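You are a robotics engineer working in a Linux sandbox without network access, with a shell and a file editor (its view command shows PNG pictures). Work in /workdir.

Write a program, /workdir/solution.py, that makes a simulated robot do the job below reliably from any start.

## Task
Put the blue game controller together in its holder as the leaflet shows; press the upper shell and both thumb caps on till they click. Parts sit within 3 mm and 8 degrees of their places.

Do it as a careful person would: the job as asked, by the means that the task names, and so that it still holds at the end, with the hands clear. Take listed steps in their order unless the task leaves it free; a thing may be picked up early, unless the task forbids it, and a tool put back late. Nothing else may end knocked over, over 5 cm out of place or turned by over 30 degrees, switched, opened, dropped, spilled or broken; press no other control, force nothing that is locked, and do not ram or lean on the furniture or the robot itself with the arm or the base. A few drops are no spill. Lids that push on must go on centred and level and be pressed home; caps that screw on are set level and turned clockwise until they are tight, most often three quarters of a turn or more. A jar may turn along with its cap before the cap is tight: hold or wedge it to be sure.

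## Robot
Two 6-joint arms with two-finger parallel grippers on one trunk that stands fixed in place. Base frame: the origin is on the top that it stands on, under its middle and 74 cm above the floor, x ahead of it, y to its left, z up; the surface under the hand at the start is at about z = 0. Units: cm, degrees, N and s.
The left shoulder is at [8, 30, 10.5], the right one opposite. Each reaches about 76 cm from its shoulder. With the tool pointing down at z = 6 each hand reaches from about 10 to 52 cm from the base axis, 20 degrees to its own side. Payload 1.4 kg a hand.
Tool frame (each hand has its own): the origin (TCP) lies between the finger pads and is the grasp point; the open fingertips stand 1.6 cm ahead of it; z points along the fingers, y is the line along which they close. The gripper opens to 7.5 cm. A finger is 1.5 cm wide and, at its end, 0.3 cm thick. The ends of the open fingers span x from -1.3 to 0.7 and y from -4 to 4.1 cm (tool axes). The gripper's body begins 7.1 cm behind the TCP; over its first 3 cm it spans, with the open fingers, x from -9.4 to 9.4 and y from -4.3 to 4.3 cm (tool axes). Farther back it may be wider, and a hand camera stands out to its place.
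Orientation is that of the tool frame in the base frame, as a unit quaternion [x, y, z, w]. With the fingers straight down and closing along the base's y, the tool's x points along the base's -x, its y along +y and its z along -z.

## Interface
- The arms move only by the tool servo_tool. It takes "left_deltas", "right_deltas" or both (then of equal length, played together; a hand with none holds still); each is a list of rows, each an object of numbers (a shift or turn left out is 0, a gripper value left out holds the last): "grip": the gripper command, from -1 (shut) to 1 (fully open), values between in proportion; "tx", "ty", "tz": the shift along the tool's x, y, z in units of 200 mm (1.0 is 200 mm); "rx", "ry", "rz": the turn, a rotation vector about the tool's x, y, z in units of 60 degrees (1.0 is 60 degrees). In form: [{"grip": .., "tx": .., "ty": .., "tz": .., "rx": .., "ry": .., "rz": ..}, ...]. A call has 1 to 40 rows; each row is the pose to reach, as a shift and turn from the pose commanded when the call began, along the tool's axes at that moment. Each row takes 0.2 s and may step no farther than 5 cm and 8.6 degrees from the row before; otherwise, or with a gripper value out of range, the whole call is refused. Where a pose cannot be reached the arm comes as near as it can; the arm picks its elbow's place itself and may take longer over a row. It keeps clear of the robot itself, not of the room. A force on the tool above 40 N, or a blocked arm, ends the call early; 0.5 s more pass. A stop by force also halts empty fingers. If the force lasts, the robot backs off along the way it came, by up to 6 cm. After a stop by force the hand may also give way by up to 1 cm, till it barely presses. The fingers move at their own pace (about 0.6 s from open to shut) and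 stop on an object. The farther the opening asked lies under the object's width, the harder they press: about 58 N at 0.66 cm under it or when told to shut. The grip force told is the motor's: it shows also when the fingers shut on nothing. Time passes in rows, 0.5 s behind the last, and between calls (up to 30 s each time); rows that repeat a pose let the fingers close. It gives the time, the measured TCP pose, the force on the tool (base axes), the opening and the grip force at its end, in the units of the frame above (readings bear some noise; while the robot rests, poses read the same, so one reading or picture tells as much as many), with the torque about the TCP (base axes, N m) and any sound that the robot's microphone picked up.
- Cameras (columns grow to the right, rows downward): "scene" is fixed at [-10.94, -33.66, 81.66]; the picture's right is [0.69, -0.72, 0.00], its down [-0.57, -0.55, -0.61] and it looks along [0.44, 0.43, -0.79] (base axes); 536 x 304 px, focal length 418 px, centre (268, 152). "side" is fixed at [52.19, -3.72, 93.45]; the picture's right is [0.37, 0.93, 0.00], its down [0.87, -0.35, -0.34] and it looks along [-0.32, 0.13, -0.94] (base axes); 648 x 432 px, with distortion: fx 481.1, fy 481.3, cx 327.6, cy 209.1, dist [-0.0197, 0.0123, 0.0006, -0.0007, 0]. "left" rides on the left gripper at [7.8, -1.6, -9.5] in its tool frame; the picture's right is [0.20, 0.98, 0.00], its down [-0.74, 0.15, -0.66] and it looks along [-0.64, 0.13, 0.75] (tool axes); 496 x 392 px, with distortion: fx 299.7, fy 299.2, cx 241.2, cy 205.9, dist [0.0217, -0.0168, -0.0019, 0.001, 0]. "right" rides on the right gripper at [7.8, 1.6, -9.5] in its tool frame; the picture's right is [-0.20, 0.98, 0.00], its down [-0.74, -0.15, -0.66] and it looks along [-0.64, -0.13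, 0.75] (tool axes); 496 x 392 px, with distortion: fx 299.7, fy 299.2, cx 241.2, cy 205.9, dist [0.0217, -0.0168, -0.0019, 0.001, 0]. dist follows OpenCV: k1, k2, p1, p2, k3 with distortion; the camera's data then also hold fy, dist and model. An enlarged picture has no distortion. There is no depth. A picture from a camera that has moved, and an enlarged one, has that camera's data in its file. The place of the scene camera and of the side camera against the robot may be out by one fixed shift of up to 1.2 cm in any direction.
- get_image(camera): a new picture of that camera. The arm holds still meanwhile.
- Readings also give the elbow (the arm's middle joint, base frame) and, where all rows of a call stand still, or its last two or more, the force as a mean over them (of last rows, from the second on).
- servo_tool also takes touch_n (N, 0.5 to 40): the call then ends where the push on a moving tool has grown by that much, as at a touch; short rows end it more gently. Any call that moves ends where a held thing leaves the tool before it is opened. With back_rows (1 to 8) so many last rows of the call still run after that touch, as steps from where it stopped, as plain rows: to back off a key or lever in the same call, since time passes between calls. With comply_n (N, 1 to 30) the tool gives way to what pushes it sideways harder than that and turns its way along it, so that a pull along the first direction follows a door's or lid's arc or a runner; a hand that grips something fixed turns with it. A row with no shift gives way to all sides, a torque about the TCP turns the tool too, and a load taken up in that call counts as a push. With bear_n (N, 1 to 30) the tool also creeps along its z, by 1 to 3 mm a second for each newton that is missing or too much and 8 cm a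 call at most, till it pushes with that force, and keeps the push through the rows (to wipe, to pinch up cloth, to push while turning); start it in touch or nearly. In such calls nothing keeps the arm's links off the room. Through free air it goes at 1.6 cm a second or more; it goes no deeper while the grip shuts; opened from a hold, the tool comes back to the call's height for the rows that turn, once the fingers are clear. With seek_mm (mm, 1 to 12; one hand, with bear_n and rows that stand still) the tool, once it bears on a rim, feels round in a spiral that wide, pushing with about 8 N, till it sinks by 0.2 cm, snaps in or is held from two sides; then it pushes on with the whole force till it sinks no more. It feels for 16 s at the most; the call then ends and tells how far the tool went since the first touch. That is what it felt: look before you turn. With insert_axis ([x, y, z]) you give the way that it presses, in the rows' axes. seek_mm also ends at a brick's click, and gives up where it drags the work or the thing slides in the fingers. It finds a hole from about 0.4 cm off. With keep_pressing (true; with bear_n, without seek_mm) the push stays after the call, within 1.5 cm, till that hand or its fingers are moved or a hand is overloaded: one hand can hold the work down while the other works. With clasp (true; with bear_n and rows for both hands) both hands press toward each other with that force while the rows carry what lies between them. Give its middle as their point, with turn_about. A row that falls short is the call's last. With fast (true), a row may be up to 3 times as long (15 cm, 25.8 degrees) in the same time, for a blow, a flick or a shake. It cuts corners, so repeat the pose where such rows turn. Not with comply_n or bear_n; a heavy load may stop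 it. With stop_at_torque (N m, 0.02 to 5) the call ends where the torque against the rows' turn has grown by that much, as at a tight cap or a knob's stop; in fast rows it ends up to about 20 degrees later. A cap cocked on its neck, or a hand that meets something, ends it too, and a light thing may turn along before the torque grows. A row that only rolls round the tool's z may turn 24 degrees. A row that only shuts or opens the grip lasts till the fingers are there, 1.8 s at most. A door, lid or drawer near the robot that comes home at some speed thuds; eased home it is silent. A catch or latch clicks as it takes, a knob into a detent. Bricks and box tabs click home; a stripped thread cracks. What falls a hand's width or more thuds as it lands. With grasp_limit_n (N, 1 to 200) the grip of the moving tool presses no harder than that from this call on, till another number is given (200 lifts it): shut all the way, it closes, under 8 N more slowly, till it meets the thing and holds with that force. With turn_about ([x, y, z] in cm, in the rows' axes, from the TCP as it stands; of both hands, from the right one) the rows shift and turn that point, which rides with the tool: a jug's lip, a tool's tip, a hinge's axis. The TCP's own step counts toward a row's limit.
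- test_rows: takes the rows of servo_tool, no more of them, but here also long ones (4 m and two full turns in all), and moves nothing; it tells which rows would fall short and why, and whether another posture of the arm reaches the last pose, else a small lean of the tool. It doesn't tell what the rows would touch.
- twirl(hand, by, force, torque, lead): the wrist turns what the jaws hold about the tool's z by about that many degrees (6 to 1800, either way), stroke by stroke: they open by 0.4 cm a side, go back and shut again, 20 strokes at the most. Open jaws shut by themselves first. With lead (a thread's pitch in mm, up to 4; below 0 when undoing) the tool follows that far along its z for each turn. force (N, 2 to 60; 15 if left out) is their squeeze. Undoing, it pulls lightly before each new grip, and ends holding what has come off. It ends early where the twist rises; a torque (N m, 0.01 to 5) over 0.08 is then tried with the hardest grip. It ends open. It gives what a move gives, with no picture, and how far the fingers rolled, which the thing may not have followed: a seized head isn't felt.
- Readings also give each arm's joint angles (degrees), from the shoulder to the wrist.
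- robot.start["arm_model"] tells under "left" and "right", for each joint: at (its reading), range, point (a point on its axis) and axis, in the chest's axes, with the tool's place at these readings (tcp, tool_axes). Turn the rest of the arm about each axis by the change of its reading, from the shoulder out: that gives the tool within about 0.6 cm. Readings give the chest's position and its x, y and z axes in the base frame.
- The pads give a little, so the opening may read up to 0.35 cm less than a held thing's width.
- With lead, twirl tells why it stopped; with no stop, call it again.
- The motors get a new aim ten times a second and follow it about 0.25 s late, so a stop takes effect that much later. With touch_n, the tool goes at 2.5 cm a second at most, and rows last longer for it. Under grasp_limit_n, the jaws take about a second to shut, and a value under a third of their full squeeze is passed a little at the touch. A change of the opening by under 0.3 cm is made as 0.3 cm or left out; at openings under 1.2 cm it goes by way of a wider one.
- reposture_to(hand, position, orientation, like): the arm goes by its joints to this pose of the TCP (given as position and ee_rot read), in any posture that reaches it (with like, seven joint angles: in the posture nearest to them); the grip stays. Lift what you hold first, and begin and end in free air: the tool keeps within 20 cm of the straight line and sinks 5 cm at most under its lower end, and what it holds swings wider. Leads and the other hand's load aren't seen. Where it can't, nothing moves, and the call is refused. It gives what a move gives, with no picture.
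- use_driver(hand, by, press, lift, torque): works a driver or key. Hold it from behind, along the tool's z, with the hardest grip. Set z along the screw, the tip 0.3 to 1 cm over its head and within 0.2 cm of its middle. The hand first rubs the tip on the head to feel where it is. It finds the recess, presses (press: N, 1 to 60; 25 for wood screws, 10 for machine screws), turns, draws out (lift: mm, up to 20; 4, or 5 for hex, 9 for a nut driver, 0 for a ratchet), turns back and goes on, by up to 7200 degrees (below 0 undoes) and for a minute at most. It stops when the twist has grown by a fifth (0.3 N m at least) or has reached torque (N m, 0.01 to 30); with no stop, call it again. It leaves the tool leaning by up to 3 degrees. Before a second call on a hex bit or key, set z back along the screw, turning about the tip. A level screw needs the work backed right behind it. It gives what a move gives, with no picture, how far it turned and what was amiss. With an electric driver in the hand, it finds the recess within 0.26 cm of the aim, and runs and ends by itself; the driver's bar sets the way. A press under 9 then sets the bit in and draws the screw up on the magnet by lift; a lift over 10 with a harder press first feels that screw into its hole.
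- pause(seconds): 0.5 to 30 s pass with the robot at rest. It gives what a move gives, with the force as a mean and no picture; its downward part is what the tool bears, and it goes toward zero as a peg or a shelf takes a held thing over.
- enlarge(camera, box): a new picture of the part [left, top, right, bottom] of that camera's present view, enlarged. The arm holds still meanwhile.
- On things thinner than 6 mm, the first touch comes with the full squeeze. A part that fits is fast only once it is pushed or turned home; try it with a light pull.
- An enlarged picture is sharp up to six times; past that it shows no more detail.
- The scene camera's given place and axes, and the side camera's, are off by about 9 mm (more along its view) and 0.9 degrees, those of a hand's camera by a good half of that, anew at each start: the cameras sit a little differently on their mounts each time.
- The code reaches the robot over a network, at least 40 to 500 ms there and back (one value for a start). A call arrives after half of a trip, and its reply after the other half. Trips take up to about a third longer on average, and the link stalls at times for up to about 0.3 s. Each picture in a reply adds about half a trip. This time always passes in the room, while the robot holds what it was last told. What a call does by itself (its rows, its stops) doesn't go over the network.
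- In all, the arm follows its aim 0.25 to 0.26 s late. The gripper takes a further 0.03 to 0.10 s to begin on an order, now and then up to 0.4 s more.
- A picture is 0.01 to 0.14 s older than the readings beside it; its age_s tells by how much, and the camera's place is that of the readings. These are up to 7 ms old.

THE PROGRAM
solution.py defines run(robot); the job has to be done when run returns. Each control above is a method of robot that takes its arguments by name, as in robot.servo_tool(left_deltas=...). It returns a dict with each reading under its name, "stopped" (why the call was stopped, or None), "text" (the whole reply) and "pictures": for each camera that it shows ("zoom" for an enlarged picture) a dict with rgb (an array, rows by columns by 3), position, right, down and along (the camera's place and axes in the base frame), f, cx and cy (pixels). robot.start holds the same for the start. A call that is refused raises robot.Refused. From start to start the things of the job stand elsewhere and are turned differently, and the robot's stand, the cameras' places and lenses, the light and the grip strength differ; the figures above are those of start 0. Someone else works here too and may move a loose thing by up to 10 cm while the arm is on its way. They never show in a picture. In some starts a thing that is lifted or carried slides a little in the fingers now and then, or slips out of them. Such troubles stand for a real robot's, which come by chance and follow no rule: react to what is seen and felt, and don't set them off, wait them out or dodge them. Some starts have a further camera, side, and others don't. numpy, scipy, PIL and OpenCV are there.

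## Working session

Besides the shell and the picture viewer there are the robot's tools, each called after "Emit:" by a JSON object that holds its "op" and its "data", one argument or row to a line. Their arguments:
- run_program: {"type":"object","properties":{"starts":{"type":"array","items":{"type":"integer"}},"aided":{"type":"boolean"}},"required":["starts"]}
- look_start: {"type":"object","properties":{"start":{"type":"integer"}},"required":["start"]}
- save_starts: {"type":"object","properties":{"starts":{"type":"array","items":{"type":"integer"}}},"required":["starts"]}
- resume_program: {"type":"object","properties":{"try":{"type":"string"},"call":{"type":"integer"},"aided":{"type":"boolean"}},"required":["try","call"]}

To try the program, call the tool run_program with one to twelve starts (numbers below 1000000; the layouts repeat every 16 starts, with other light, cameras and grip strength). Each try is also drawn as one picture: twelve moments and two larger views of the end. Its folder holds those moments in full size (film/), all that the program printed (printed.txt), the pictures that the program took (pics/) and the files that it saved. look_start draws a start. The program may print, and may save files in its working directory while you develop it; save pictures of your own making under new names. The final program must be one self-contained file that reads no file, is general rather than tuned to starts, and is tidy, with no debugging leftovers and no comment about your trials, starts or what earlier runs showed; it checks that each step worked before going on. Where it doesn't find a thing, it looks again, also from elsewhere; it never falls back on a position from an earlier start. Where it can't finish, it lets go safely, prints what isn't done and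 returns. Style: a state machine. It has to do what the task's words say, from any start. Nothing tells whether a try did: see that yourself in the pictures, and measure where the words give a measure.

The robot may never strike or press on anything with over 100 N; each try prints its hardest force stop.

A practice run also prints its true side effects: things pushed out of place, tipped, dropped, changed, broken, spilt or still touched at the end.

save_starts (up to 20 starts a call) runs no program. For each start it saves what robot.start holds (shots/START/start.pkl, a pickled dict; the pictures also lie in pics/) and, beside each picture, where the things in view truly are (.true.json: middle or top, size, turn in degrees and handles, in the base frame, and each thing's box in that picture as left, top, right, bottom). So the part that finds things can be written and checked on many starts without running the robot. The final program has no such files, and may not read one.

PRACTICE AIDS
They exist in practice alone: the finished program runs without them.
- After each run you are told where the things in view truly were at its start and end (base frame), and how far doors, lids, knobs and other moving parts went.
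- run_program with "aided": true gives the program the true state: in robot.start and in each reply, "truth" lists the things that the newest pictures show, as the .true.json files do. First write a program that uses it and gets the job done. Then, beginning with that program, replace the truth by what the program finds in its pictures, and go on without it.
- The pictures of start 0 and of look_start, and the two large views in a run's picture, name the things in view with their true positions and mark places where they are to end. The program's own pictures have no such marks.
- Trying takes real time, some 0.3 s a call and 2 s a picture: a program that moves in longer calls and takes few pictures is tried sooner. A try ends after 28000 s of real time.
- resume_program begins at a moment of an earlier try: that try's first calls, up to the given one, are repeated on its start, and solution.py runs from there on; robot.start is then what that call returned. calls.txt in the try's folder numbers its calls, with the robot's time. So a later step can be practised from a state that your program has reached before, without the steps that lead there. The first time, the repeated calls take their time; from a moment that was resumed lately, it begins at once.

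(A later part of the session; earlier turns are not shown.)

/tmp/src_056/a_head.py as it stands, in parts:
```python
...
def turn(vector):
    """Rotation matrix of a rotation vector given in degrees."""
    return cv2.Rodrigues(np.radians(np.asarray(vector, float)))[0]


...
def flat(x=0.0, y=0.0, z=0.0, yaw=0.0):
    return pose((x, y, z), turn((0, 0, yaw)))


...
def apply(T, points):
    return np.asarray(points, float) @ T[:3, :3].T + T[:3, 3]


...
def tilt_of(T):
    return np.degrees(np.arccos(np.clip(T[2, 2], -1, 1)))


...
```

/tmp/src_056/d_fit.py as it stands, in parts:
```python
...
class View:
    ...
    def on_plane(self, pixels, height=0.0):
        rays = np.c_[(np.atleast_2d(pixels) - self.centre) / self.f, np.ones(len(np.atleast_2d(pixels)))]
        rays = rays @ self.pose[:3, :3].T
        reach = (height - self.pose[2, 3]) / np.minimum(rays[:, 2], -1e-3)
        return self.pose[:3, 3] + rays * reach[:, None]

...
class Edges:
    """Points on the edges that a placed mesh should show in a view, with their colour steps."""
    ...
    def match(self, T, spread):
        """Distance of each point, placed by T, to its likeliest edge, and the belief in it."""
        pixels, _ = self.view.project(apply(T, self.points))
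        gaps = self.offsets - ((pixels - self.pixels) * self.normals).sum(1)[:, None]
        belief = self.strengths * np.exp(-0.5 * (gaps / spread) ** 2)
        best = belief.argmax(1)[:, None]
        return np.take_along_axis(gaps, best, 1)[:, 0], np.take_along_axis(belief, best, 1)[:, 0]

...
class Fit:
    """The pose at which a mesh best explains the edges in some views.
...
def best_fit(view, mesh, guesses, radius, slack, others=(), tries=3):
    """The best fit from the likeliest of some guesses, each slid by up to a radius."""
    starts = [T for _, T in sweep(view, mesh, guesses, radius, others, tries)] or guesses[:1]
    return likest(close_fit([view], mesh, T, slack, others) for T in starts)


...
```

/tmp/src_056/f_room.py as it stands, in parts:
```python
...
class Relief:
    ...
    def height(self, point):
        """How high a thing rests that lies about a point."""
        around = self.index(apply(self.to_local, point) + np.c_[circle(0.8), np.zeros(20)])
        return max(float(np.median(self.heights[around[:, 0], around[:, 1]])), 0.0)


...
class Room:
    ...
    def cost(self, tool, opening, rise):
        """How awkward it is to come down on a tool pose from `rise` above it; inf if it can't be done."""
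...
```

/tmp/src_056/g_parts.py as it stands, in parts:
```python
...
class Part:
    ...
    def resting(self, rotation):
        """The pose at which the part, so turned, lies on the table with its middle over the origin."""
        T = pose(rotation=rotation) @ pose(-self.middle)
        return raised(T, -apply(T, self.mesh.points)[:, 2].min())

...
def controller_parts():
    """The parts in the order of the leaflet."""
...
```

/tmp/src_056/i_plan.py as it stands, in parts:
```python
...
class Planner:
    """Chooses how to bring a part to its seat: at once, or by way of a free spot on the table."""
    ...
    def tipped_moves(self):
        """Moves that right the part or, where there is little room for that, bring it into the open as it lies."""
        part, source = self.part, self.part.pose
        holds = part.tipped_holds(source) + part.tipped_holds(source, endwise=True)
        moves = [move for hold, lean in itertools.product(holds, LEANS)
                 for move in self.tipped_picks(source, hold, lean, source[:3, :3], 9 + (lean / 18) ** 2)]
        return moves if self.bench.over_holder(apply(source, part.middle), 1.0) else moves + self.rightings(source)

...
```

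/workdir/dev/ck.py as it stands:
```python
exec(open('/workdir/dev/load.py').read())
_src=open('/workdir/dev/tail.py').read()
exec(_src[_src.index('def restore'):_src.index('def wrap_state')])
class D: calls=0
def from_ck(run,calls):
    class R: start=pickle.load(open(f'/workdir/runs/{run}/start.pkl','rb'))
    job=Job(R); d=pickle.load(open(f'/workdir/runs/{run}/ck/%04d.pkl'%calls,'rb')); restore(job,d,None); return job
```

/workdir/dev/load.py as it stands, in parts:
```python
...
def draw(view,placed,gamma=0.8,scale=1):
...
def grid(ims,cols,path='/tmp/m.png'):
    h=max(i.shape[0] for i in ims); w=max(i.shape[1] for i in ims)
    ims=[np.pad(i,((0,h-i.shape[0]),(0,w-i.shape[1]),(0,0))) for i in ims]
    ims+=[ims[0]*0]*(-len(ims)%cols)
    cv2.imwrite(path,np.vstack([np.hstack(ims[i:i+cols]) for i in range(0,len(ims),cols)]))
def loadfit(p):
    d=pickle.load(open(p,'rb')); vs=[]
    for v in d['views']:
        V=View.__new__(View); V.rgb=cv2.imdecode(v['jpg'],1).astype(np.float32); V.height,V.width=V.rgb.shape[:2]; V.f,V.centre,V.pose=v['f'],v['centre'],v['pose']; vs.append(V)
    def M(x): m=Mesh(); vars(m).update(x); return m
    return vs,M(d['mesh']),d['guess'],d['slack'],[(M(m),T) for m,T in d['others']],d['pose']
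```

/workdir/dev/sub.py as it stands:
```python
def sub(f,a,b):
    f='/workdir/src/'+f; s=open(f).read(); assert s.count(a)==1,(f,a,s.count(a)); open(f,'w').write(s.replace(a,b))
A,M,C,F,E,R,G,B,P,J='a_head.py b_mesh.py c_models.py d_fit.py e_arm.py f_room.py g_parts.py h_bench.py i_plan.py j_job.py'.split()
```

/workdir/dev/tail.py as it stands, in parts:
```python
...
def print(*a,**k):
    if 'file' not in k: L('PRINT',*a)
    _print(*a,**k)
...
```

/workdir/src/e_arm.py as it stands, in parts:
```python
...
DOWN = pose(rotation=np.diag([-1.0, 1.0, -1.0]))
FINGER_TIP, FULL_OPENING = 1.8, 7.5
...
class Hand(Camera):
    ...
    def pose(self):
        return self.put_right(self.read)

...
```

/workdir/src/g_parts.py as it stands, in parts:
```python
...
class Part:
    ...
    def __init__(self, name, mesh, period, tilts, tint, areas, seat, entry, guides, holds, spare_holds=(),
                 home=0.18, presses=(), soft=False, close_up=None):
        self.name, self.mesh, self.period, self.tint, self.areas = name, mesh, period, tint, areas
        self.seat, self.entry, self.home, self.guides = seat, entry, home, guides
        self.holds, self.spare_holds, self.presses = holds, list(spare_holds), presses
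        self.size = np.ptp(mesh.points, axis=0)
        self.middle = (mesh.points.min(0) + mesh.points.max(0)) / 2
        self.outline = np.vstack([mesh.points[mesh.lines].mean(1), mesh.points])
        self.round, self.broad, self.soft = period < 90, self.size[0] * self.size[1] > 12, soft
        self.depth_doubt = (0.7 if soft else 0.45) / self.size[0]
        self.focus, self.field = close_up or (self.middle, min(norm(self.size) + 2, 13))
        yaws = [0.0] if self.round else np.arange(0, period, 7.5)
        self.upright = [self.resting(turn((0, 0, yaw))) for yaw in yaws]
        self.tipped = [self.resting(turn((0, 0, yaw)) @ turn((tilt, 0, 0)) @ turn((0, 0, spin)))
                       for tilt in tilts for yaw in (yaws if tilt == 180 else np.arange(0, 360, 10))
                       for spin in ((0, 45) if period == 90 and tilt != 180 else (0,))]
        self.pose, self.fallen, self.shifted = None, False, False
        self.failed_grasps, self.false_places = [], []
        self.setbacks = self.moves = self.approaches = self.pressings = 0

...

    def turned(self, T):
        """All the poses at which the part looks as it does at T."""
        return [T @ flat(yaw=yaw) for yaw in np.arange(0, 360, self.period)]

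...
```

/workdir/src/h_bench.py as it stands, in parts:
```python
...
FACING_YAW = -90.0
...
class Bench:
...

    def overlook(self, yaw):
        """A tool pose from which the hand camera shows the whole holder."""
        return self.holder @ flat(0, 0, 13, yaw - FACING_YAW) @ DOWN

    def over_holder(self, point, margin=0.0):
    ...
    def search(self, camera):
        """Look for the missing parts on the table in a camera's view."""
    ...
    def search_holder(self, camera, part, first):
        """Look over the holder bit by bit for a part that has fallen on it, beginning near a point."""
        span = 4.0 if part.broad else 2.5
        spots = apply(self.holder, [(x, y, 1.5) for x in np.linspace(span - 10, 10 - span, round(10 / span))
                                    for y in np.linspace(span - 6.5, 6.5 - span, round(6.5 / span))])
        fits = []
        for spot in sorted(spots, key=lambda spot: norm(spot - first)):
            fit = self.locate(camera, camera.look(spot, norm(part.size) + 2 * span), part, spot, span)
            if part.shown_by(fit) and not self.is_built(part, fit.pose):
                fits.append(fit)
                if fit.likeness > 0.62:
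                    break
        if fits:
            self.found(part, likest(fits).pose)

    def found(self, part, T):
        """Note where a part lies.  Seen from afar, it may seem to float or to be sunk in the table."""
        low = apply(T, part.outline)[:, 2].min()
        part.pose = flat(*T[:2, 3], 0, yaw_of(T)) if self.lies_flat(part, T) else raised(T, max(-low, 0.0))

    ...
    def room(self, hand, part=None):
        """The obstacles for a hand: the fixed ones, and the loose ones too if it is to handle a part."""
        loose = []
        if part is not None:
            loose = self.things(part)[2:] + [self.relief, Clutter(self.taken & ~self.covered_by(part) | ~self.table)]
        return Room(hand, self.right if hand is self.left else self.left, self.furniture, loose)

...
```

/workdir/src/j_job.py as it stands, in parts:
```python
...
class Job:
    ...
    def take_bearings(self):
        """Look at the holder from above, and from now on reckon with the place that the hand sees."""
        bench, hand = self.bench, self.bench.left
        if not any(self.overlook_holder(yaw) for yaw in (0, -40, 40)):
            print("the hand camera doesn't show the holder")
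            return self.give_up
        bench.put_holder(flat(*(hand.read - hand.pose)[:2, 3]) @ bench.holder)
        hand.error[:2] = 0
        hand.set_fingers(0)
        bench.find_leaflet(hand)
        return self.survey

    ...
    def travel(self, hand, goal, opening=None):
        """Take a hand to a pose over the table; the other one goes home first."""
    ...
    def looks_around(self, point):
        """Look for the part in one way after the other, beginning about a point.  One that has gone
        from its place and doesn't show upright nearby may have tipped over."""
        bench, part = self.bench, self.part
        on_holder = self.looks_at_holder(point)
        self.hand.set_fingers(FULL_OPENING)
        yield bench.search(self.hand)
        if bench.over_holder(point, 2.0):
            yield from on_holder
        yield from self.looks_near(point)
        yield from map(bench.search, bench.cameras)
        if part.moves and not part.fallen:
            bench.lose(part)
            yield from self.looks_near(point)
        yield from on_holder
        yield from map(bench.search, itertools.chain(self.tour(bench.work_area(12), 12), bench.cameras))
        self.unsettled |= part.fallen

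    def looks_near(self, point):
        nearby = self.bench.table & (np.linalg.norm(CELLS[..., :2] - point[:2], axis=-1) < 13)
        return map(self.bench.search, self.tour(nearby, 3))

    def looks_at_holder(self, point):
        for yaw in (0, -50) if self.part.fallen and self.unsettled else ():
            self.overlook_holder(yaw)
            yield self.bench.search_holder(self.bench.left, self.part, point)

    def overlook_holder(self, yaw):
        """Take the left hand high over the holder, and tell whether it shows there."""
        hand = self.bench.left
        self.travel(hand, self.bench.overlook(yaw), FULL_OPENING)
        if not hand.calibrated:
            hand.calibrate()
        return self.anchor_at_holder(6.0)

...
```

View /tmp/m.png

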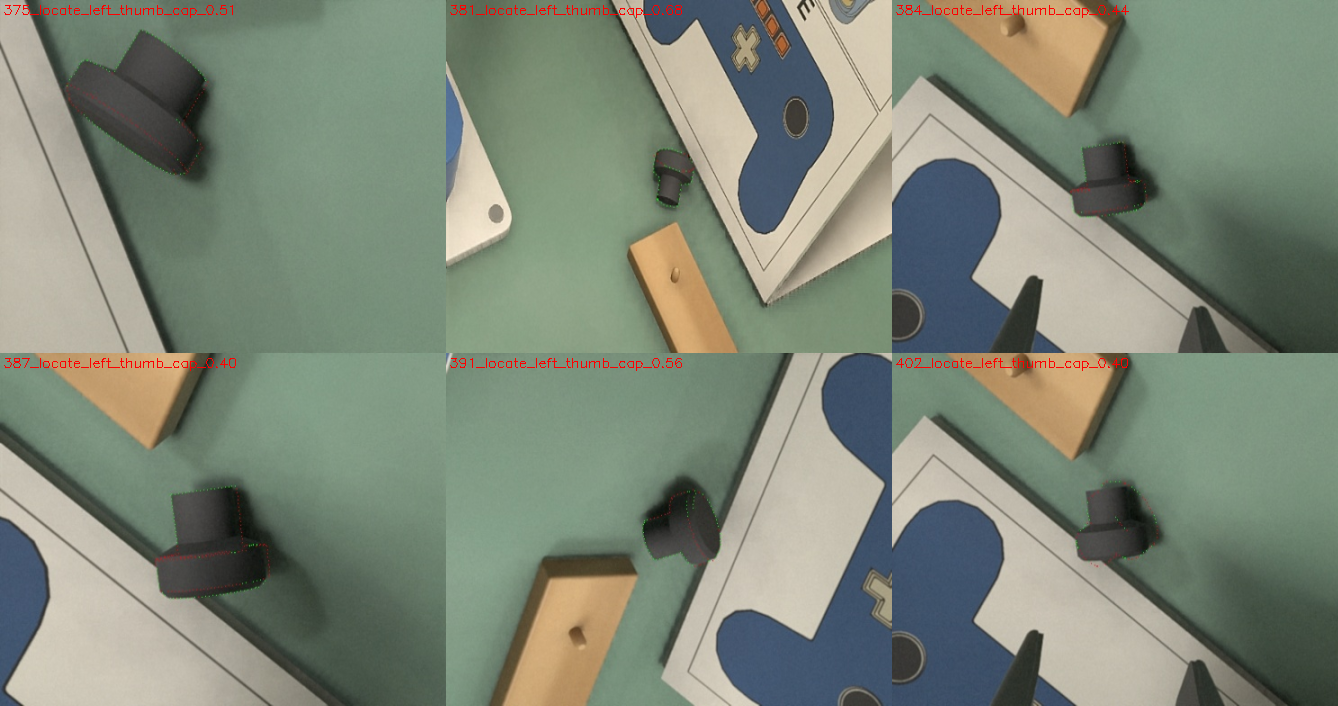

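```bash
cd /workdir; cat > /tmp/t.py <<'E'
exec(open('/workdir/dev/ck.py').read())
for n in (375,381,384,387,391,395,401,402):
    p=glob.glob(f'runs/057_start149/f/{n}_*.pkl')[0]
    vs,mesh,guess,slack,others,T=loadfit(p)
    f=Fit(vs,mesh,guess,slack,others,2.0,T)
    e=Edges(vs[0],mesh,f.pose,others); e.search(3); b=e.match(f.pose,1.2)[1]
    print(n,round(f.score,2),round(f.likeness,2),'bold share',(e.size>0.45).mean().round(2),'bold belief',b[e.size>0.45].mean().round(2),'faint',b[e.size<=0.45].mean().round(2), np.percentile(e.size,[10,50,90]))
job=from_ck('057_start149',915); part=job.part
part.pose=loadfit(glob.glob('runs/057_start149/f/375_*.pkl')[0])[5]; job.bench.found(part,part.pose)
P=Planner(job.bench,part); ms=sorted(P.tipped_moves(),key=lambda m:m.cost); print([(m.hand.name,round(m.cost,1)) for m in ms][:8])
print(job.bench.leaflet)
E
python3 /tmp/t.py; cat src/f_room.py
```

```text
375 0.51 0.54 bold share 0.75 bold belief 0.61 faint 0.19 [0.12 0.66 0.88]
381 0.63 0.65 bold share 0.74 bold belief 0.71 faint 0.5 [0.19 0.68 0.82]
384 0.46 0.46 bold share 0.77 bold belief 0.52 faint 0.21 [0.13 0.67 0.88]
387 0.38 0.4 bold share 0.65 bold belief 0.5 faint 0.19 [0.13 0.67 0.88]
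391 0.55 0.54 bold share 0.73 bold belief 0.6 faint 0.43 [0.12 0.65 0.88]
395 0.5 0.53 bold share 0.75 bold belief 0.63 faint 0.18 [0.12 0.66 0.88]
401 0.65 0.69 bold share 0.79 bold belief 0.72 faint 0.47 [0.2  0.62 0.82]
402 0.4 0.39 bold share 0.93 bold belief 0.37 faint 0.5 [0.65 0.73 0.79]
[('right', np.float64(109.0)), ('right', np.float64(109.9)), ('right', np.float64(111.2)), ('right', np.float64(112.1)), ('right', np.float64(112.9)), ('right', np.float64(114.1))]
[[ 0.03  1.    0.   52.43]
 [-1.    0.03  0.   15.85]
 [ 0.    0.    1.    0.  ]
 [ 0.    0.    0.    1.  ]]
# ---------------------------------------------------------------- what is in the way

class Solid:
    """A convex obstacle: the hull of some corners."""

    def __init__(self, corners):
        planes = np.unique(ConvexHull(corners).equations.round(5), axis=0)
        self.normals, self.offsets = planes[:, :3], -planes[:, 3]

    def gaps(self, points):
        return (points @ self.normals.T - self.offsets).max(-1)

    def hides(self, eye, points, margin):
        """Whether the line of sight to each point comes closer than `margin`."""
        outside = self.normals @ eye - self.offsets - margin
        rate = (points - eye) @ self.normals.T
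        share = -outside / np.where(np.abs(rate) < 1e-6, 1e-6, rate)
        enters = np.where(rate <= -1e-6, share, 0).max(-1)
        leaves = np.where(rate > -1e-6, share, 1).min(-1)
        return np.maximum(enters, 0) < np.minimum(leaves, 1)


class Relief:
    """A placed mesh as an obstacle that follows its shape as seen from above."""

    STEP, CORNER, SHAPE = 0.2, np.array([-13.0, -10.0, 0.0]), np.array([131, 101, 36])

    def __init__(self, mesh, T):
        self.to_local = inv(T)
        self.heights = np.full(self.SHAPE[:2], -1.0, np.float32)
        faces = mesh.points[mesh.faces]
        for face in faces[np.argsort(faces[..., 2].max(1))]:
            cv2.fillConvexPoly(self.heights, self.index(face)[:, [1, 0]].copy(), face[:, 2].max())
        outside = self.STEP * np.arange(self.SHAPE[2]) > self.heights[..., None]
        self.distance = self.STEP * (ndimage.distance_transform_edt(outside) - ndimage.distance_transform_edt(~outside))

    def index(self, local):
        return np.clip(np.round((local - self.CORNER) / self.STEP), 0, self.SHAPE - 1).astype(np.int32)

    def gaps(self, points):
        local = apply(self.to_local, points)
        index = self.index(local)
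        within, beyond = self.distance[tuple(index.T)], np.linalg.norm(local - self.CORNER - self.STEP * index, axis=1)
        return np.where(beyond < self.STEP, within, np.hypot(within, beyond))

    def height(self, point):
        """How high a thing rests that lies about a point."""
        around = self.index(apply(self.to_local, point) + np.c_[circle(0.8), np.zeros(20)])
        return max(float(np.median(self.heights[around[:, 0], around[:, 1]])), 0.0)


def block(T, low, high):
    return Solid(apply(T, list(itertools.product(*zip(low, high)))))


def bounds(mesh, T):
    """The box round a placed mesh, drawn down into the table."""
    corners = apply(T, list(itertools.product(*zip(mesh.points.min(0), mesh.points.max(0)))))
    return Solid(np.vstack([corners, corners - (0, 0, 5)]))


def furniture(holder, leaflet):
    """The fixed things of the station, which is laid out round the holder: its leaflet and the next
    station's, the side wall, and the robot's camera pole.  A leaflet that wasn't seen is given more room."""
    def stand(T, margin):
        section = [(-2 - margin, -5), (10.8 - margin, 26.5), (20, 26.5), (20, -5)]
        return Solid(apply(T, [(x, y, z) for x in (-21 - margin, 21 + margin) for y, z in section]))

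    own = stand(holder @ flat(0, LEAFLET_SETBACK), 1.0) if leaflet is None else stand(leaflet, 0.0)
    return [own, stand(holder @ flat(62, LEAFLET_SETBACK), 1.0),
            block(holder, (-60, -99, -9), (-33.5, 99, 150)), block(np.eye(4), (-4.5, -4.5, -9), (4.5, 4.5, 40))]


def lowest_tip(tool, opening):
    return apply(tool, [(x, y * opening / 2, FINGER_TIP) for x in (0.7, -0.44) for y in (1, -1)])[:, 2].min()


def gripper_solids(tool, opening):
    fingers = np.split(apply(tool, finger_mesh(opening).points), 2)
    return [Solid(finger) for finger in fingers] + [block(tool, (-9.4, -6.2, -12), (0.2, 6.2, -6))]


class Room:
    """Judges poses and finds routes for one hand, while the other one waits at home."""

    def __init__(self, hand, other_hand, fixed, loose):
        self.hand, self.arm, self.fixed, self.loose = hand, hand.arm, fixed, loose
        self.other = other_hand.arm.balls(other_hand.home_joints, FULL_OPENING)[::2]
        self.base = Solid([(x, y, z) for x, y in circle(5.0, *self.arm.base, 10) for z in (-5, 18)])

    def gaps(self, joints, tool, opening):
        """The least gaps in cm to the fixed and to the loose things.  The gripper's body is given
        more room from the loose ones than the fingertips, as the hand's tilt is unsure."""
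        balls = self.arm.balls(joints, opening, tool)
        centres, radii = balls[:, :3], balls[:, 3]
        apart = cdist(centres, self.other[:, :3]) - radii[:, None] - self.other[:, 3]
        above = (centres[:, 2] - radii)[radii > 0]
        own_base = (self.base.gaps(centres) - radii)[len(LINK_RADII):]
        fixed = [(thing.gaps(centres) - radii).min() for thing in self.fixed]
        sway = np.clip(0.15 * (np.linalg.norm(centres - tool[:3, 3], axis=1) - 5), 0, 1.1)
        loose = [(thing.gaps(centres) - np.maximum(radii, sway)).min() for thing in self.loose]
        return min(apart.min() - 2, above.min() + 1, own_base.min(), *fixed), min([9.0] + loose)

    def cost(self, tool, opening, rise):
        """How awkward it is to come down on a tool pose from `rise` above it; inf if it can't be done."""
        total = 0.0
        for T in (tool, backed(tool, rise)):
            joints = self.arm.solve(T)
            if joints is None:
                return np.inf
            fixed, loose = self.gaps(joints, T, opening)
            if fixed < -0.3 or lowest_tip(T, opening) < 0.1:
                return np.inf
            spare = np.minimum(joints - self.arm.range[:, 0], self.arm.range[:, 1] - joints).min()
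            total += (max(3.0 - fixed, 0) ** 3 + 60 * (fixed < 0.3) + 20 * max(0.8 - loose, 0) ** 2
                      + (max(12 - spare, 0) / 5) ** 2 + (joints[-1] / 120) ** 2 + (max(20 - joints[2], 0) / 5) ** 2)
        return total

    def leg(self, first, second):
        """Poses and joint angles on the way between two (pose, joints) stops, at an even climb."""
        (A, a), (B, b) = first, second
        count = 1
        while True:
            shares = np.arange(count + 1) / count
            joints = [a + share * (b - a) for share in shares]
            poses = [self.arm.chain(q)[0] for q in joints]
            ends = step_between(poses[0], A), step_between(poses[-1], B)
            poses = [nudged(T, ends[0] + share * (ends[1] - ends[0])) for T, share in zip(poses, shares)]
            for T, share in zip(poses, shares):
                T[2, 3] = A[2, 3] + share * (B[2, 3] - A[2, 3])
            steps = [step_between(S, T) for S, T in zip(poses, poses[1:])]
            excess = max(max(norm(s[:3]) / 3.5, norm(s[3:]) / 7.5) for s in steps)
            if excess <= 1:
                return list(zip(poses, joints))[1:]
            count = int(count * excess) + 1

    def detours(self, ends):
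        """Lists of poses by way of which the hand may go between two (pose, joints) stops."""
        height = max(T[2, 3] for T, _ in ends)
        bearings = [self.arm.bearing(T) for T, _ in ends]
        rolls = [joints[-1] for _, joints in ends]
        yield []
        for radius in (34, 28, 40):
            first, last = (self.waypoint(radius, bearing, roll, height) for bearing, roll in zip(bearings, rolls))
            yield from ([first], [last], [first, last])
            for bearing in (np.mean(bearings), -20, -40):
                yield [self.waypoint(radius, bearing, 0, height)]
                yield [first, *(self.waypoint(radius, bearing, roll, height) for roll in rolls), last]
        for distance, direction in itertools.product((5, 10), range(0, 360, 45)):
            first, last = (pose(turn((0, 0, direction))[:, 0] * distance) @ T for T, _ in ends)
            yield from ([first], [last], [first, last])

    def route(self, goal, opening):
        """Poses that lead to the goal clear of the fixed things, or None."""
        ends = [(self.hand.pose, self.hand.joints), (goal, self.arm.solve(goal, margin=0.0))]
        if ends[1][1] is None:
            return None
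        wanted = min([1.8] + [self.gaps(joints, T, opening)[0] for T, joints in ends]) - 0.3
        best, widest = None, min(wanted - 0.3, 0.3)
        for detour in self.detours(ends):
            stops = [ends[0], *((T, self.arm.solve(T, margin=0.0)) for T in detour), ends[1]]
            if any(joints is None for _, joints in stops):
                continue
            way = [step for pair in zip(stops, stops[1:]) for step in self.leg(*pair)]
            gap = min(self.gaps(joints, T, opening)[0] for T, joints in way)
            if gap > widest:
                best, widest = [T for T, _ in way], gap
            if widest >= wanted:
                break
        return best

    def waypoint(self, radius, bearing, roll, height):
        """The tool pointing straight down from a wrist at this radius and bearing."""
        wrist = apply(inv(self.arm.tool), self.arm.points[-1])
        return (flat(*self.arm.base, height, bearing) @ flat(radius, yaw=roll * self.arm.axes[-1, 2])
                @ DOWN @ pose((-wrist[0], -wrist[1], 0)))
```

```bash
cd /workdir; ./lgc 057_start140 552 659 140 | grep -v "head pan" | grep -E "locate|==" | head -34; ./lgc 057_start147 590 706 140 | grep -v "head pan" | grep -E "locate|==" | head -30
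```

```text
[552 1155s] == plan cross key (t 661)
[552 1155s] == search cross key (t 661)
[555 1172s] #234 locate cross key score 0.31 n 114 at [47.14 -7.63 2.05] yaw 90.4 tilt 176.7 moved [-0.23 0.46 0.35 -1.97 -2.59 2.61] left
[559 1219s] #237 locate cross key score 0.29 n 152 at [34.69 5.81 1.55] yaw -2.8 tilt 95.1 moved [ 0.14 -0.21 -0.67 -3.91 0.58 -0.75] left
[560 1254s] #238 locate cross key score 0.33 n 157 at [37.34 11.48 2.97] yaw 28.8 tilt 175.8 moved [ 0.45 0.09 -0.99 -4.1 -1.05 -0.98] left
[561 1278s] #239 locate cross key score 0.34 n 279 at [34.19 5.37 1.1 ] yaw 19.6 tilt 20.5 moved [-0.04 -0.01 0.16 -1.98 0.36 1.36] left
[562 1306s] #240 locate cross key score 0.25 n 150 at [34.98 7.17 2.89] yaw 9.3 tilt 176.3 moved [-0.22 0.06 0.59 -2.76 -2.5 3.31] left
[563 1340s] #241 locate cross key score 0.30 n 245 at [40.17 6.26 2.36] yaw -121.2 tilt 96.8 moved [-0.28 0.22 0.44 4.78 -1.24 4.29] left
[564 1379s] #242 locate cross key score 0.34 n 302 at [39.48 10.37 2.21] yaw 0.4 tilt 0.0 moved [ 0.04 0.04 -0.05 -0.01 -0.04 0.37] left
[565 1413s] #243 locate cross key score 0.31 n 161 at [37.32 11.48 2.92] yaw 78.3 tilt 179.4 moved [ 0.48 0.03 -1.04 -0.45 -0.37 0.03] left
[566 1448s] #244 locate cross key score 0.34 n 212 at [34.09 17.48 0.93] yaw 52.3 tilt 13.1 moved [-0.01 -0.06 0.16 -1.81 -0.73 0.02] left
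[567 1481s] #245 locate cross key score 0.28 n 267 at [39.63 11.62 2.14] yaw 56.8 tilt 19.8 moved [ 0.25 0.04 -0.46 -0.11 0.01 2.31] left
[568 1513s] #246 locate cross key score 0.30 n 372 at [34.02 17.43 0.83] yaw 1.2 tilt 0.0 moved [ 0.02 0.04 -0.07 0.01 -0.01 1.17] left
[569 1544s] #247 locate cross key score 0.31 n 313 at [34.06 17.5 0.61] yaw 7.4 tilt 0.0 moved [ 0.02 0.02 0.01 -0. -0.01 -0.11] left
[570 1572s] #248 locate cross key score 0.29 n 184 at [39.26 17.54 1. ] yaw -49.5 tilt 174.3 moved [ 0.58 0.37 -1.3 5.67 -0.22 2.26] left
[574 1617s] #250 locate cross key score 0.29 n 111 at [34.94 4.27 2.05] yaw -40.3 tilt 94.2 moved [-0.45 -0.05 -0.16 -1.33 3.69 -6.27] left
[575 1652s] #251 locate cross key score 0.38 n 169 at [35. 7.6 4.04] yaw -56.9 tilt 168.7 moved [ -0.2 0.08 0.08 -10.96 2.62 -0.85] left
[576 1688s] #252 locate cross key score 0.30 n 233 at [34.28 5.32 1.65] yaw 75.0 tilt 26.7 moved [-0.04 0.29 0.71 -6.49 -2.42 -0.4 ] left
[577 1717s] #253 locate cross key score 0.27 n 270 at [34.42 4.94 0.27] yaw 18.5 tilt 9.9 moved [ 0.66 -0.14 -0.33 0.61 -9.88 2.33] left
[578 1747s] #254 locate cross key score 0.32 n 229 at [39.64 5.95 1.75] yaw -84.2 tilt 96.1 moved [ 0.01 -0.1 -0.16 0.15 1.92 -3.76] left
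[579 1767s] #255 locate cross key score 0.30 n 289 at [39.18 6.74 2.3 ] yaw 53.5 tilt 15.3 moved [-0. -0.1 -0.13 -2.2 0.25 1.32] left
[580 1800s] #256 locate cross key score 0.41 n 185 at [37.29 11.71 3.94] yaw -16.1 tilt 174.0 moved [ 0.07 0.09 -0.02 -5.97 0.45 -7.96] left
[581 1822s] #257 locate cross key score 0.14 n 93 at [34.25 13.06 2.72] yaw 110.2 tilt 178.5 moved [-0.03 0.06 0.42 -0.87 -1.24 0.89] left
[582 1854s] #258 locate cross key score 0.35 n 164 at [40.02 12.4 3.13] yaw 160.5 tilt 175.2 moved [ 0.14 0.03 -0.83 -2.52 4.12 6.98] left
[583 1875s] #259 locate cross key score 0.31 n 196 at [38.61 16.08 1.25] yaw 14.4 tilt 17.9 moved [-0.03 -0.42 0.18 -4.26 -4.45 -4.17] left
[584 1881s] #260 locate cross key score 0.00 n 0 at [32.35 18.94 0.6 ] yaw 0.0 tilt 0.0 moved [0. 0. 0. 0. 0. 0.] left
[585 1902s] #261 locate cross key score 0.28 n 221 at [38.87 17.05 1.97] yaw 65.8 tilt 96.9 moved [-0.01 0.04 0.06 1.91 -2.24 2.68] left
[589 1935s] #264 locate cross key score 0.25 n 229 at [45.56 27.25 -0.01] yaw 88.4 tilt 0.0 moved [ 0.03 0.07 -0.01 0. -0. 5.93] left
[593 1982s] #268 locate cross key score 0.30 n 168 at [48.86 -1.3 1.63] yaw -39.2 tilt 101.1 moved [-0.01 0.18 0.31 3.55 -2.6 -0.6 ] left
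[595 2011s] #272 locate cross key score 0.33 n 75 at [47.65 -3.32 1.5 ] yaw 66.4 tilt 101.8 moved [-0.16 -0.03 0.18 3.8 0.65 0.54] scene
[596 2030s] #273 locate cross key score 0.34 n 133 at [ 47.83 -36.11 1.14] yaw -177.9 tilt 94.4 moved [ 0.06 0.07 -0.18 4.79 7.85 2.64] scen
[598 2048s] #276 locate cross key score 0.25 n 72 at [11.43 40.65 1.42] yaw -12.0 tilt 99.4 moved [ 0.21 -0.23 0.11 2.72 0.56 -14.23] side
[599 2062s] #277 locate cross key score 0.28 n 84 at [47.46 -2.54 1.31] yaw 135.2 tilt 93.4 moved [ 0.12 0.04 -0.01 -0.19 -4.58 0.4 ] side
[603 2093s] #280 locate cross key score 0.32 n 117 at [47.96 -2.08 0.03] yaw 10.5 tilt 26.5 moved [ 0.14 -0.14 -0.14 -7.91 10.37 -8.89] left
[590 1928s] == plan key row (t 861)
[590 1928s] == search key row (t 861)
[596 1970s] #275 locate key row score 0.26 n 279 at [32.22 28.65 1.17] yaw -106.0 tilt 92.6 moved [ 0.01 -0.03 0.12 3.78 -3.34 -1.59] left
[597 1993s] #276 locate key row score 0.24 n 345 at [32.56 28.46 1.77] yaw 159.0 tilt 27.0 moved [ 0.03 -0.15 0.46 6.29 3.63 1.45] left
[598 2018s] #277 locate key row score 0.25 n 268 at [35.71 30.24 1.39] yaw -0.6 tilt 15.3 moved [ 0.05 0.11 -0.11 4.14 0.68 -0.77] left
[599 2039s] #278 locate key row score 0.23 n 294 at [37.24 26.55 2.27] yaw 177.8 tilt 88.9 moved [ 0.13 0.15 -0.44 1.07 -1.79 -0.44] left
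[600 2068s] #279 locate key row score 0.27 n 168 at [33.47 17.53 1.62] yaw -22.4 tilt 86.1 moved [-0.39 -0.27 0.57 -3.87 0.69 -3.17] left
[601 2087s] #280 locate key row score 0.24 n 329 at [38.75 29.11 0.95] yaw -1.2 tilt 77.0 moved [ -0.21 -0.24 -0.1 -13.19 4.58 3.22] left
[602 2115s] #281 locate key row score 0.22 n 214 at [37.88 21.34 3.42] yaw 0.2 tilt 4.7 moved [-0.57 -0.07 0.55 -0.04 9.31 -2.66] left
[603 2138s] #282 locate key row score 0.34 n 248 at [39.86 23.14 0.82] yaw 93.1 tilt 86.4 moved [ 1. 0.46 -1.89 1.62 -3.6 1.62] left
[604 2160s] #283 locate key row score 0.34 n 246 at [39.96 21.07 0.7 ] yaw 91.3 tilt 86.3 moved [ 1.06 -0.03 -2.01 0.23 -3.75 1.06] left
[605 2179s] #284 locate key row score 0.33 n 119 at [33.2 14.39 1.1 ] yaw -170.2 tilt 92.1 moved [-0.17 0.15 0.05 -2.16 -0.05 -0.55] left
[606 2200s] #285 locate key row score 0.20 n 338 at [35.63 16.57 1.92] yaw -29.8 tilt 94.2 moved [-0.17 0.15 0.57 3.99 -1.41 0.99] left
[607 2223s] #286 locate key row score 0.22 n 251 at [40.31 15.33 1.12] yaw -173.9 tilt 100.4 moved [ 0.11 -0.11 0.07 -10.46 4.5 1.02] left
[611 2235s] #288 locate key row score 0.00 n 0 at [32.47 29.52 0.6 ] yaw 0.0 tilt 0.0 moved [0. 0. 0. 0. 0. 0.] left
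[612 2252s] #289 locate key row score 0.18 n 145 at [33.83 26.59 0.5 ] yaw -10.3 tilt 86.6 moved [ 0.17 -0.14 -0.55 -3.04 2.4 1.49] left
[613 2266s] #290 locate key row score 0.19 n 144 at [35.68 30.2 2.02] yaw -0.3 tilt 23.7 moved [-0.19 0.03 0.42 1.72 3.74 -2.73] left
[614 2289s] #291 locate key row score 0.17 n 271 at [37.69 21.06 3.23] yaw -91.4 tilt 100.6 moved [ -0.2 0.18 0.52 2.51 -10.58 1.24] left
[615 2313s] #292 locate key row score 0.21 n 182 at [34.45 17.23 0.79] yaw 66.8 tilt 20.2 moved [ 0.04 -0.19 -0.51 0.91 -0.03 -0.31] left
[616 2340s] #293 locate key row score 0.24 n 259 at [39.81 26.39 1.52] yaw -175.2 tilt 89.4 moved [-0.17 0.09 0.47 0.54 3.36 1.42] left
[617 2369s] #294 locate key row score 0.28 n 233 at [36.25 21.88 3.57] yaw 91.8 tilt 18.6 moved [-0.11 0.05 0.6 -4.97 -2.36 -0.17] left
[618 2393s] #295 locate key row score 0.31 n 318 at [39.16 22.93 3.19] yaw 90.9 tilt 5.8 moved [-0.35 0.05 0.93 0.18 -5.73 -0.05] left
[619 2419s] #296 locate key row score 0.29 n 284 at [41.55 20.52 0.77] yaw 88.5 tilt 10.0 moved [ 0.77 -0.47 -1.59 -5.6 5.75 -3.21] left
[620 2441s] #297 locate key row score 0.27 n 178 at [34.52 14.95 1.28] yaw 105.1 tilt 10.9 moved [ 0.05 0.14 0.07 6.84 -4.97 0.91] left
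[621 2465s] #298 locate key row score 0.24 n 228 at [34.71 15.37 1.2 ] yaw 124.4 tilt 6.3 moved [-0.2 0.37 0.3 3.12 5.44 -0.79] left
[622 2482s] #299 locate key row score 0.22 n 330 at [38.37 15.99 2.34] yaw -172.2 tilt 95.0 moved [-0.61 1.22 1.29 -4.86 9.91 -2.43] left
[626 2507s] #302 locate key row score 0.32 n 125 at [43.07 31.19 1.31] yaw 170.2 tilt 15.4 moved [-0.74 0.12 0.71 1.89 1.02 -1.91] left
[630 2537s] #306 locate key row score 0.18 n 212 at [44.73 36.85 -0.02] yaw 76.4 tilt 0.0 moved [-0.01 0. -0.02 -0. 0. 1.36] left
[632 2555s] #310 locate key row score 0.33 n 131 at [-6.31 2.31 -0.03] yaw 91.2 tilt 0.0 moved [-0.01 -0.06 -0.03 0. -0. -6.3 ] scene
[633 2568s] #311 locate key row score 0.31 n 94 at [44.5 36.52 -0.04] yaw 77.6 tilt 0.0 moved [-0.11 -0.03 -0.04 -0. 0. 2.63] scene
```

```bash
cd /workdir; cat > /tmp/t.py <<'E'
exec(open('/workdir/dev/ck.py').read())
def propped(part,tilts,step,spins):
    return [part.resting(turn((0,0,yaw))@turn((tilt,0,0))@turn((0,0,spin))) for tilt in tilts for yaw in range(0,360,step) for spin in spins]
ims=[]
for run,ck,ns in (('057_start140',552,(237,239,240,250,251,252,242,246)),('057_start147',590,(275,276,288,289,283,293))):
    job=from_ck(run,ck); part=job.part; b=job.bench
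    spins=np.arange(0,part.period,45) 
    P=propped(part,(40,65,125,150) if part.name=='cross key' else (35,60,120),15,spins)
    for n in ns:
        vs,mesh,guess,slack,others,T=loadfit(glob.glob(f'runs/{run}/f/{n}_*.pkl')[0]); v=vs[0]
        near=v.on_plane(np.array([v.width/2,v.height/2]),1.5)[0]; h=b.relief.height(near)
        t=time.time()
        f=best_fit(v,mesh,[flat(*near[:2],h)@T for T in P],2.5,(1,1,1.2,12,12,12),others,5)
        print(run,n,len(P),'near',near,'score %.2f like %.2f'%(f.score,f.likeness),apply(f.pose,part.middle),'tilt %.0f'%tilt_of(f.pose),'%.0fs'%(time.time()-t),flush=True)
        ims.append(cv2.resize(draw(v,[(mesh,f.pose)]),None,fx=.66,fy=.66,interpolation=cv2.INTER_AREA))
grid(ims,4)
E
python3 /tmp/t.py
```

```text
057_start140 237 192 near [36.61  3.98  1.5 ] score 0.48 like 0.48 [34.24  5.4   1.27] tilt 155 6s
057_start140 239 192 near [37.3  3.8  1.5] score 0.39 like 0.38 [38.46  6.43  2.97] tilt 73 6s
057_start140 240 192 near [35.91  9.45  1.5 ] score 0.42 like 0.46 [36.84 11.52  3.02] tilt 116 6s
057_start140 250 192 near [36.44  3.96  1.5 ] score 0.47 like 0.49 [34.28  5.38  1.86] tilt 145 5s
057_start140 251 192 near [36.43  8.94  1.5 ] score 0.66 like 0.69 [35.14  7.17  3.04] tilt 133 6s
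057_start140 252 192 near [32.48  3.93  1.5 ] score 0.42 like 0.46 [34.29  5.36  1.84] tilt 146 5s
057_start140 242 192 near [40.42  8.97  1.5 ] score 0.39 like 0.38 [40.13 10.31  1.96] tilt 67 5s
057_start140 246 192 near [36.39 18.9   1.5 ] score 0.32 like 0.31 [34.55 18.21  0.2 ] tilt 132 6s
057_start147 275 288 near [34.28 30.42  1.5 ] score 0.26 like 0.29 [33.91 27.76  3.12] tilt 59 14s
057_start147 276 288 near [35.6  25.57  1.5 ] score 0.33 like 0.40 [33.51 26.76  5.41] tilt 63 15s
057_start147 288 288 near [39.94 25.31  1.5 ] score 0.50 like 0.46 [39.32 23.    4.79] tilt 125 14s
057_start147 289 288 near [36.11 21.69  1.5 ] score 0.41 like 0.37 [36.88 23.28  4.52] tilt 118 15s
057_start147 283 288 near [40.68 19.67  1.5 ] score 0.47 like 0.42 [39.76 22.1   3.69] tilt 120 13s
057_start147 293 288 near [41.16 29.3   1.5 ] score 0.29 like 0.27 [39.59 27.06  3.63] tilt 118 14s
```

View /tmp/m.png

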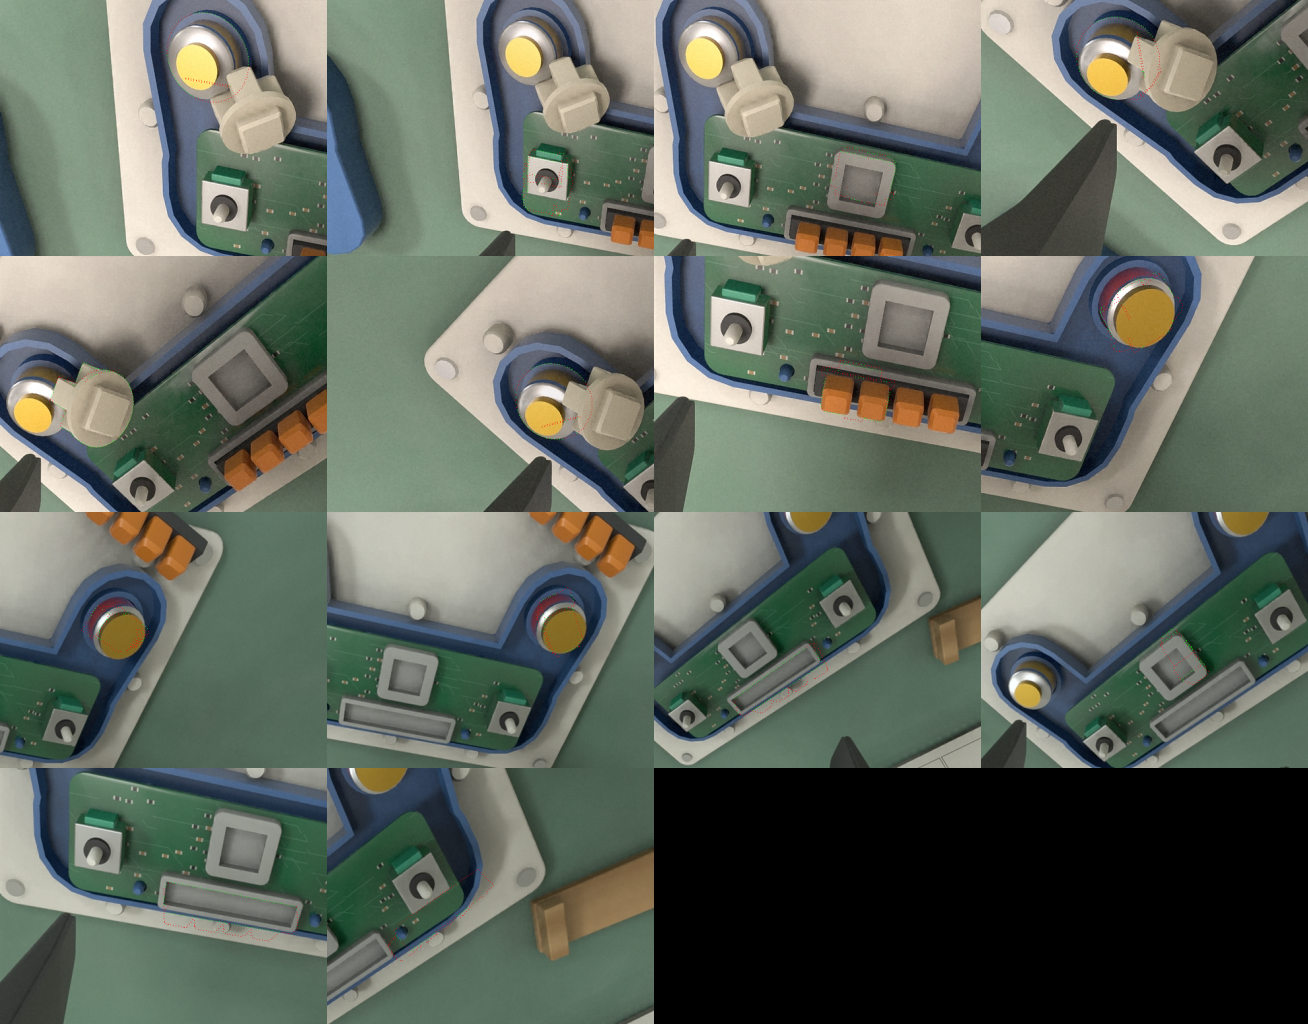

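```bash
cd /workdir; grep -n "PLATE" src/c_models.py; cat > /tmp/p2.py <<'E'
exec(open('/workdir/dev/sub.py').read())
sub(G,'''        yaws = [0.0] if self.round else np.arange(0, period, 7.5)
        self.upright = [self.resting(turn((0, 0, yaw))) for yaw in yaws]
        self.tipped = [self.resting(turn((0, 0, yaw)) @ turn((tilt, 0, 0)) @ turn((0, 0, spin)))
                       for tilt in tilts for yaw in (yaws if tilt == 180 else np.arange(0, 360, 10))
                       for spin in ((0, 45) if period == 90 and tilt != 180 else (0,))]
''','''        self.upright = self.tilted([0])
        self.tipped = self.tilted(tilts, (0, 45) if period == 90 else (0,))
        self.propped = self.tilted((32, 58, 122, 148) if tilts else (), range(0, period, 45), 15)
''')
sub(G,'''    def turned(self, T):
''','''    def tilted(self, tilts, spins=(0,), step=10):
        """Resting poses at some tilts, facing every way.  `spins` are turns about the part's own axis."""
        level = itertools.product([0] if self.round else np.arange(0, self.period, 7.5), [0])
        level, askew = list(level), list(itertools.product(range(0, 360, step), spins))
        return [self.resting(turn((0, 0, yaw)) @ turn((tilt, 0, 0)) @ turn((0, 0, spin)))
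                for tilt in tilts for yaw, spin in (askew if tilt % 180 else level)]

    def turned(self, T):
''')
sub(G,'''        level = itertools.product([0] if self.round else np.arange(0, self.period, 7.5), [0])
        level, askew = list(level), list(itertools.product(range(0, 360, step), spins))
''','''        level = [(yaw, 0) for yaw in ([0] if self.round else np.arange(0, self.period, 7.5))]
        askew = list(itertools.product(range(0, 360, step), spins))
''')
sub(B,'''    def overlook(self, yaw):
        """A tool pose from which the hand camera shows the whole holder."""
        return self.holder @ flat(0, 0, 13, yaw - FACING_YAW) @ DOWN
''','''    def overlook(self, yaw, back=0.0):
        """A tool pose from which the hand camera shows the controller or, from farther `back`, the whole holder."""
        return self.holder @ flat(0, 0, 13 + back, yaw - FACING_YAW) @ DOWN @ pose((back, 0, 0))
''')
sub(B,'''        span = 4.0 if part.broad else 2.5
        spots = apply(self.holder, [(x, y, 1.5) for x in np.linspace(span - 10, 10 - span, round(10 / span))
                                    for y in np.linspace(span - 6.5, 6.5 - span, round(6.5 / span))])
''','''        span = 4.0 if part.broad else 2.7
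        spots = apply(self.holder, [(x, y, 1.5) for x in np.linspace(span - 10.8, 10.8 - span, round(10.8 / span))
                                    for y in np.linspace(span - 8, 8 - span, round(8 / span))])
''')
sub(J,'''        self.unsettled |= part.fallen

''','''        if part.fallen:
            self.unsettled, part.tipped, part.propped = True, part.tipped + part.propped, []
            yield from self.looks_at_holder(point)
            yield from self.looks_near(point)

''')
sub(J,'''        from its place and doesn't show upright nearby may have tipped over."""''','''        from its place and doesn't show upright nearby may have tipped over, and in the end even
        be propped up by something."""''')
sub(J,'''            self.overlook_holder(yaw)
            yield self.bench.search_holder''','''            self.overlook_holder(yaw, back=5.0)
            yield self.bench.search_holder''')
sub(J,'''    def overlook_holder(self, yaw):''','''    def overlook_holder(self, yaw, back=0.0):''')
sub(J,'''self.travel(hand, self.bench.overlook(yaw), FULL_OPENING)''','''self.travel(hand, self.bench.overlook(yaw, back), FULL_OPENING)''')
E
python3 /tmp/p2.py; cat > /tmp/t.py <<'E'
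exec(open('/workdir/dev/ck.py').read())
t=time.time(); ps=controller_parts(); print(time.time()-t,[(p.name,len(p.upright),len(p.tipped),len(p.propped)) for p in ps])
for st in range(140,152):
    import glob
    c=int(sorted(glob.glob(f'runs/057_start{st}/ck/*.pkl'))[4][-8:-4])
    job=from_ck(f'057_start{st}',c); b=job.bench; room=b.room(b.left)
    print(st,b.holder[:2,3],[round(room.cost(b.overlook(y,k),7.5,0),1) for y in (0,-50) for k in (0,5)])
E
python3 /tmp/t.py
```

```text
12:PLATE_TOP, FLOOR, RIM, POST_TOP, LEAFLET_SETBACK = 0.6, 0.9, 1.81, 2.1, 17.15
21:    mesh = Mesh().prism((200, 200, 195), oblong(18.92, 12.33, radius=0.77), 0, PLATE_TOP)
26:            mesh.patch((150, 150, 150), circle(0.4, side * 8.7, y, 12), PLATE_TOP)
28:        mesh.loft((200, 200, 195), (circle(0.4, x, y, 10), PLATE_TOP), (circle(0.32, x, y, 10), 1.42))
34:    mesh = Mesh().loft(BLUE, (foot, PLATE_TOP), (OUTLINE, RIM), (inner, RIM), (inner, FLOOR, DEEP_BLUE))
117:PLATE, LOWER_SHELL = plate_mesh(), lower_shell_mesh()
0.08799600601196289 [('lower shell', 48, 0, 0), ('red motor', 1, 37, 96), ('yellow motor', 1, 37, 96), ('battery', 24, 60, 384), ('board', 48, 0, 0), ('key row', 24, 36, 384), ('cross key', 12, 84, 192), ('upper shell', 48, 0, 0), ('left thumb cap', 1, 109, 96), ('right thumb cap', 1, 109, 96)]
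140 [36.4  11.46] [np.float64(4.7), inf, np.float64(5.3), inf]
141 [36.53 22.01] [np.float64(1.2), inf, np.float64(1.0), inf]
142 [36.58 17.13] [np.float64(2.1), inf, np.float64(2.1), inf]
143 [36.42 11.45] [np.float64(4.7), inf, np.float64(5.3), inf]
144 [26.94 12.59] [np.float64(0.2), inf, np.float64(0.1), inf]
145 [36.69 22.4 ] [np.float64(1.2), inf, np.float64(1.1), inf]
146 [31.97 12.41] [np.float64(1.0), inf, np.float64(1.1), inf]
147 [36.61 22.1 ] [np.float64(1.2), inf, np.float64(1.1), inf]
148 [36.98 12.56] [np.float64(4.7), inf, np.float64(5.1), inf]
149 [36.54 11.9 ] [np.float64(4.6), inf, np.float64(5.0), inf]
150 [36.52 12.36] [np.float64(4.3), inf, np.float64(4.6), inf]
151 [36.49 11.87] [np.float64(4.5), inf, np.float64(5.0), inf]
```

```bash
cd /workdir; cat > /tmp/p3.py <<'E'
exec(open('/workdir/dev/sub.py').read())
sub(B,"flat(0, 0, 13 + back, yaw","flat(0, 0, 13, yaw")
sub(J,"back=5.0","back=3.5")
sub(B,'''        span = 4.0 if part.broad else 2.7
        spots = apply(self.holder, [(x, y, 1.5) for x in np.linspace(span - 10.8, 10.8 - span, round(10.8 / span))
                                    for y in np.linspace(span - 8, 8 - span, round(8 / span))])
''','''        span = 4.0 if part.broad else 2.5
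        spots = apply(self.holder, [(x, y, 1.5) for x in np.linspace(span - 10, 10 - span, round(10 / span))
                                    for y in np.linspace(span - 7.2, 7.2 - span, round(7.2 / span))])
''')
E
python3 /tmp/p3.py; sed -i 's/for k in (0,5)/for k in (0,3.5)/' /tmp/t.py; python3 /tmp/t.py | tail -12 | sed 's/np.float64//g'; grep -n "== search" runs/057_start140/log.txt runs/057_start147/log.txt | head -20
```

```text
140 [36.4  11.46] [(4.7), (1.6), (5.3), (1.6)]
141 [36.53 22.01] [(1.2), (0.2), (1.0), (0.4)]
142 [36.58 17.13] [(2.1), (0.6), (2.1), (0.6)]
143 [36.42 11.45] [(4.7), (1.6), (5.3), (1.6)]
144 [26.94 12.59] [(0.2), (0.2), (0.1), (0.0)]
145 [36.69 22.4 ] [(1.2), (0.3), (1.1), (0.4)]
146 [31.97 12.41] [(1.0), (0.3), (1.1), (0.2)]
147 [36.61 22.1 ] [(1.2), (0.3), (1.1), (0.4)]
148 [36.98 12.56] [(4.7), (1.6), (5.1), (1.6)]
149 [36.54 11.9 ] [(4.6), (1.5), (5.0), (1.5)]
150 [36.52 12.36] [(4.3), (1.4), (4.6), (1.4)]
151 [36.49 11.87] [(4.5), (1.5), (5.0), (1.5)]
runs/057_start140/log.txt:65:[87 354s] == search red motor (t 145)
runs/057_start140/log.txt:126:[166 460s] == search yellow motor (t 221)
runs/057_start140/log.txt:205:[280 669s] == search battery (t 355)
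runs/057_start140/log.txt:292:[399 894s] == search key row (t 488)
runs/057_start140/log.txt:311:[427 928s] == search key row (t 517)
runs/057_start140/log.txt:398:[552 1155s] == search cross key (t 661)
runs/057_start140/log.txt:470:[689 2516s] == search cross key (t 1141)
runs/057_start140/log.txt:533:[807 3327s] == search cross key (t 0)
runs/057_start147/log.txt:111:[124 404s] == search yellow motor (t 165)
runs/057_start147/log.txt:232:[291 1217s] == search battery (t 443)
runs/057_start147/log.txt:408:[590 1928s] == search key row (t 861)
runs/057_start147/log.txt:493:[734 2968s] == search key row (t 1300)
runs/057_start147/log.txt:564:[856 3622s] == search key row (t 0)
```

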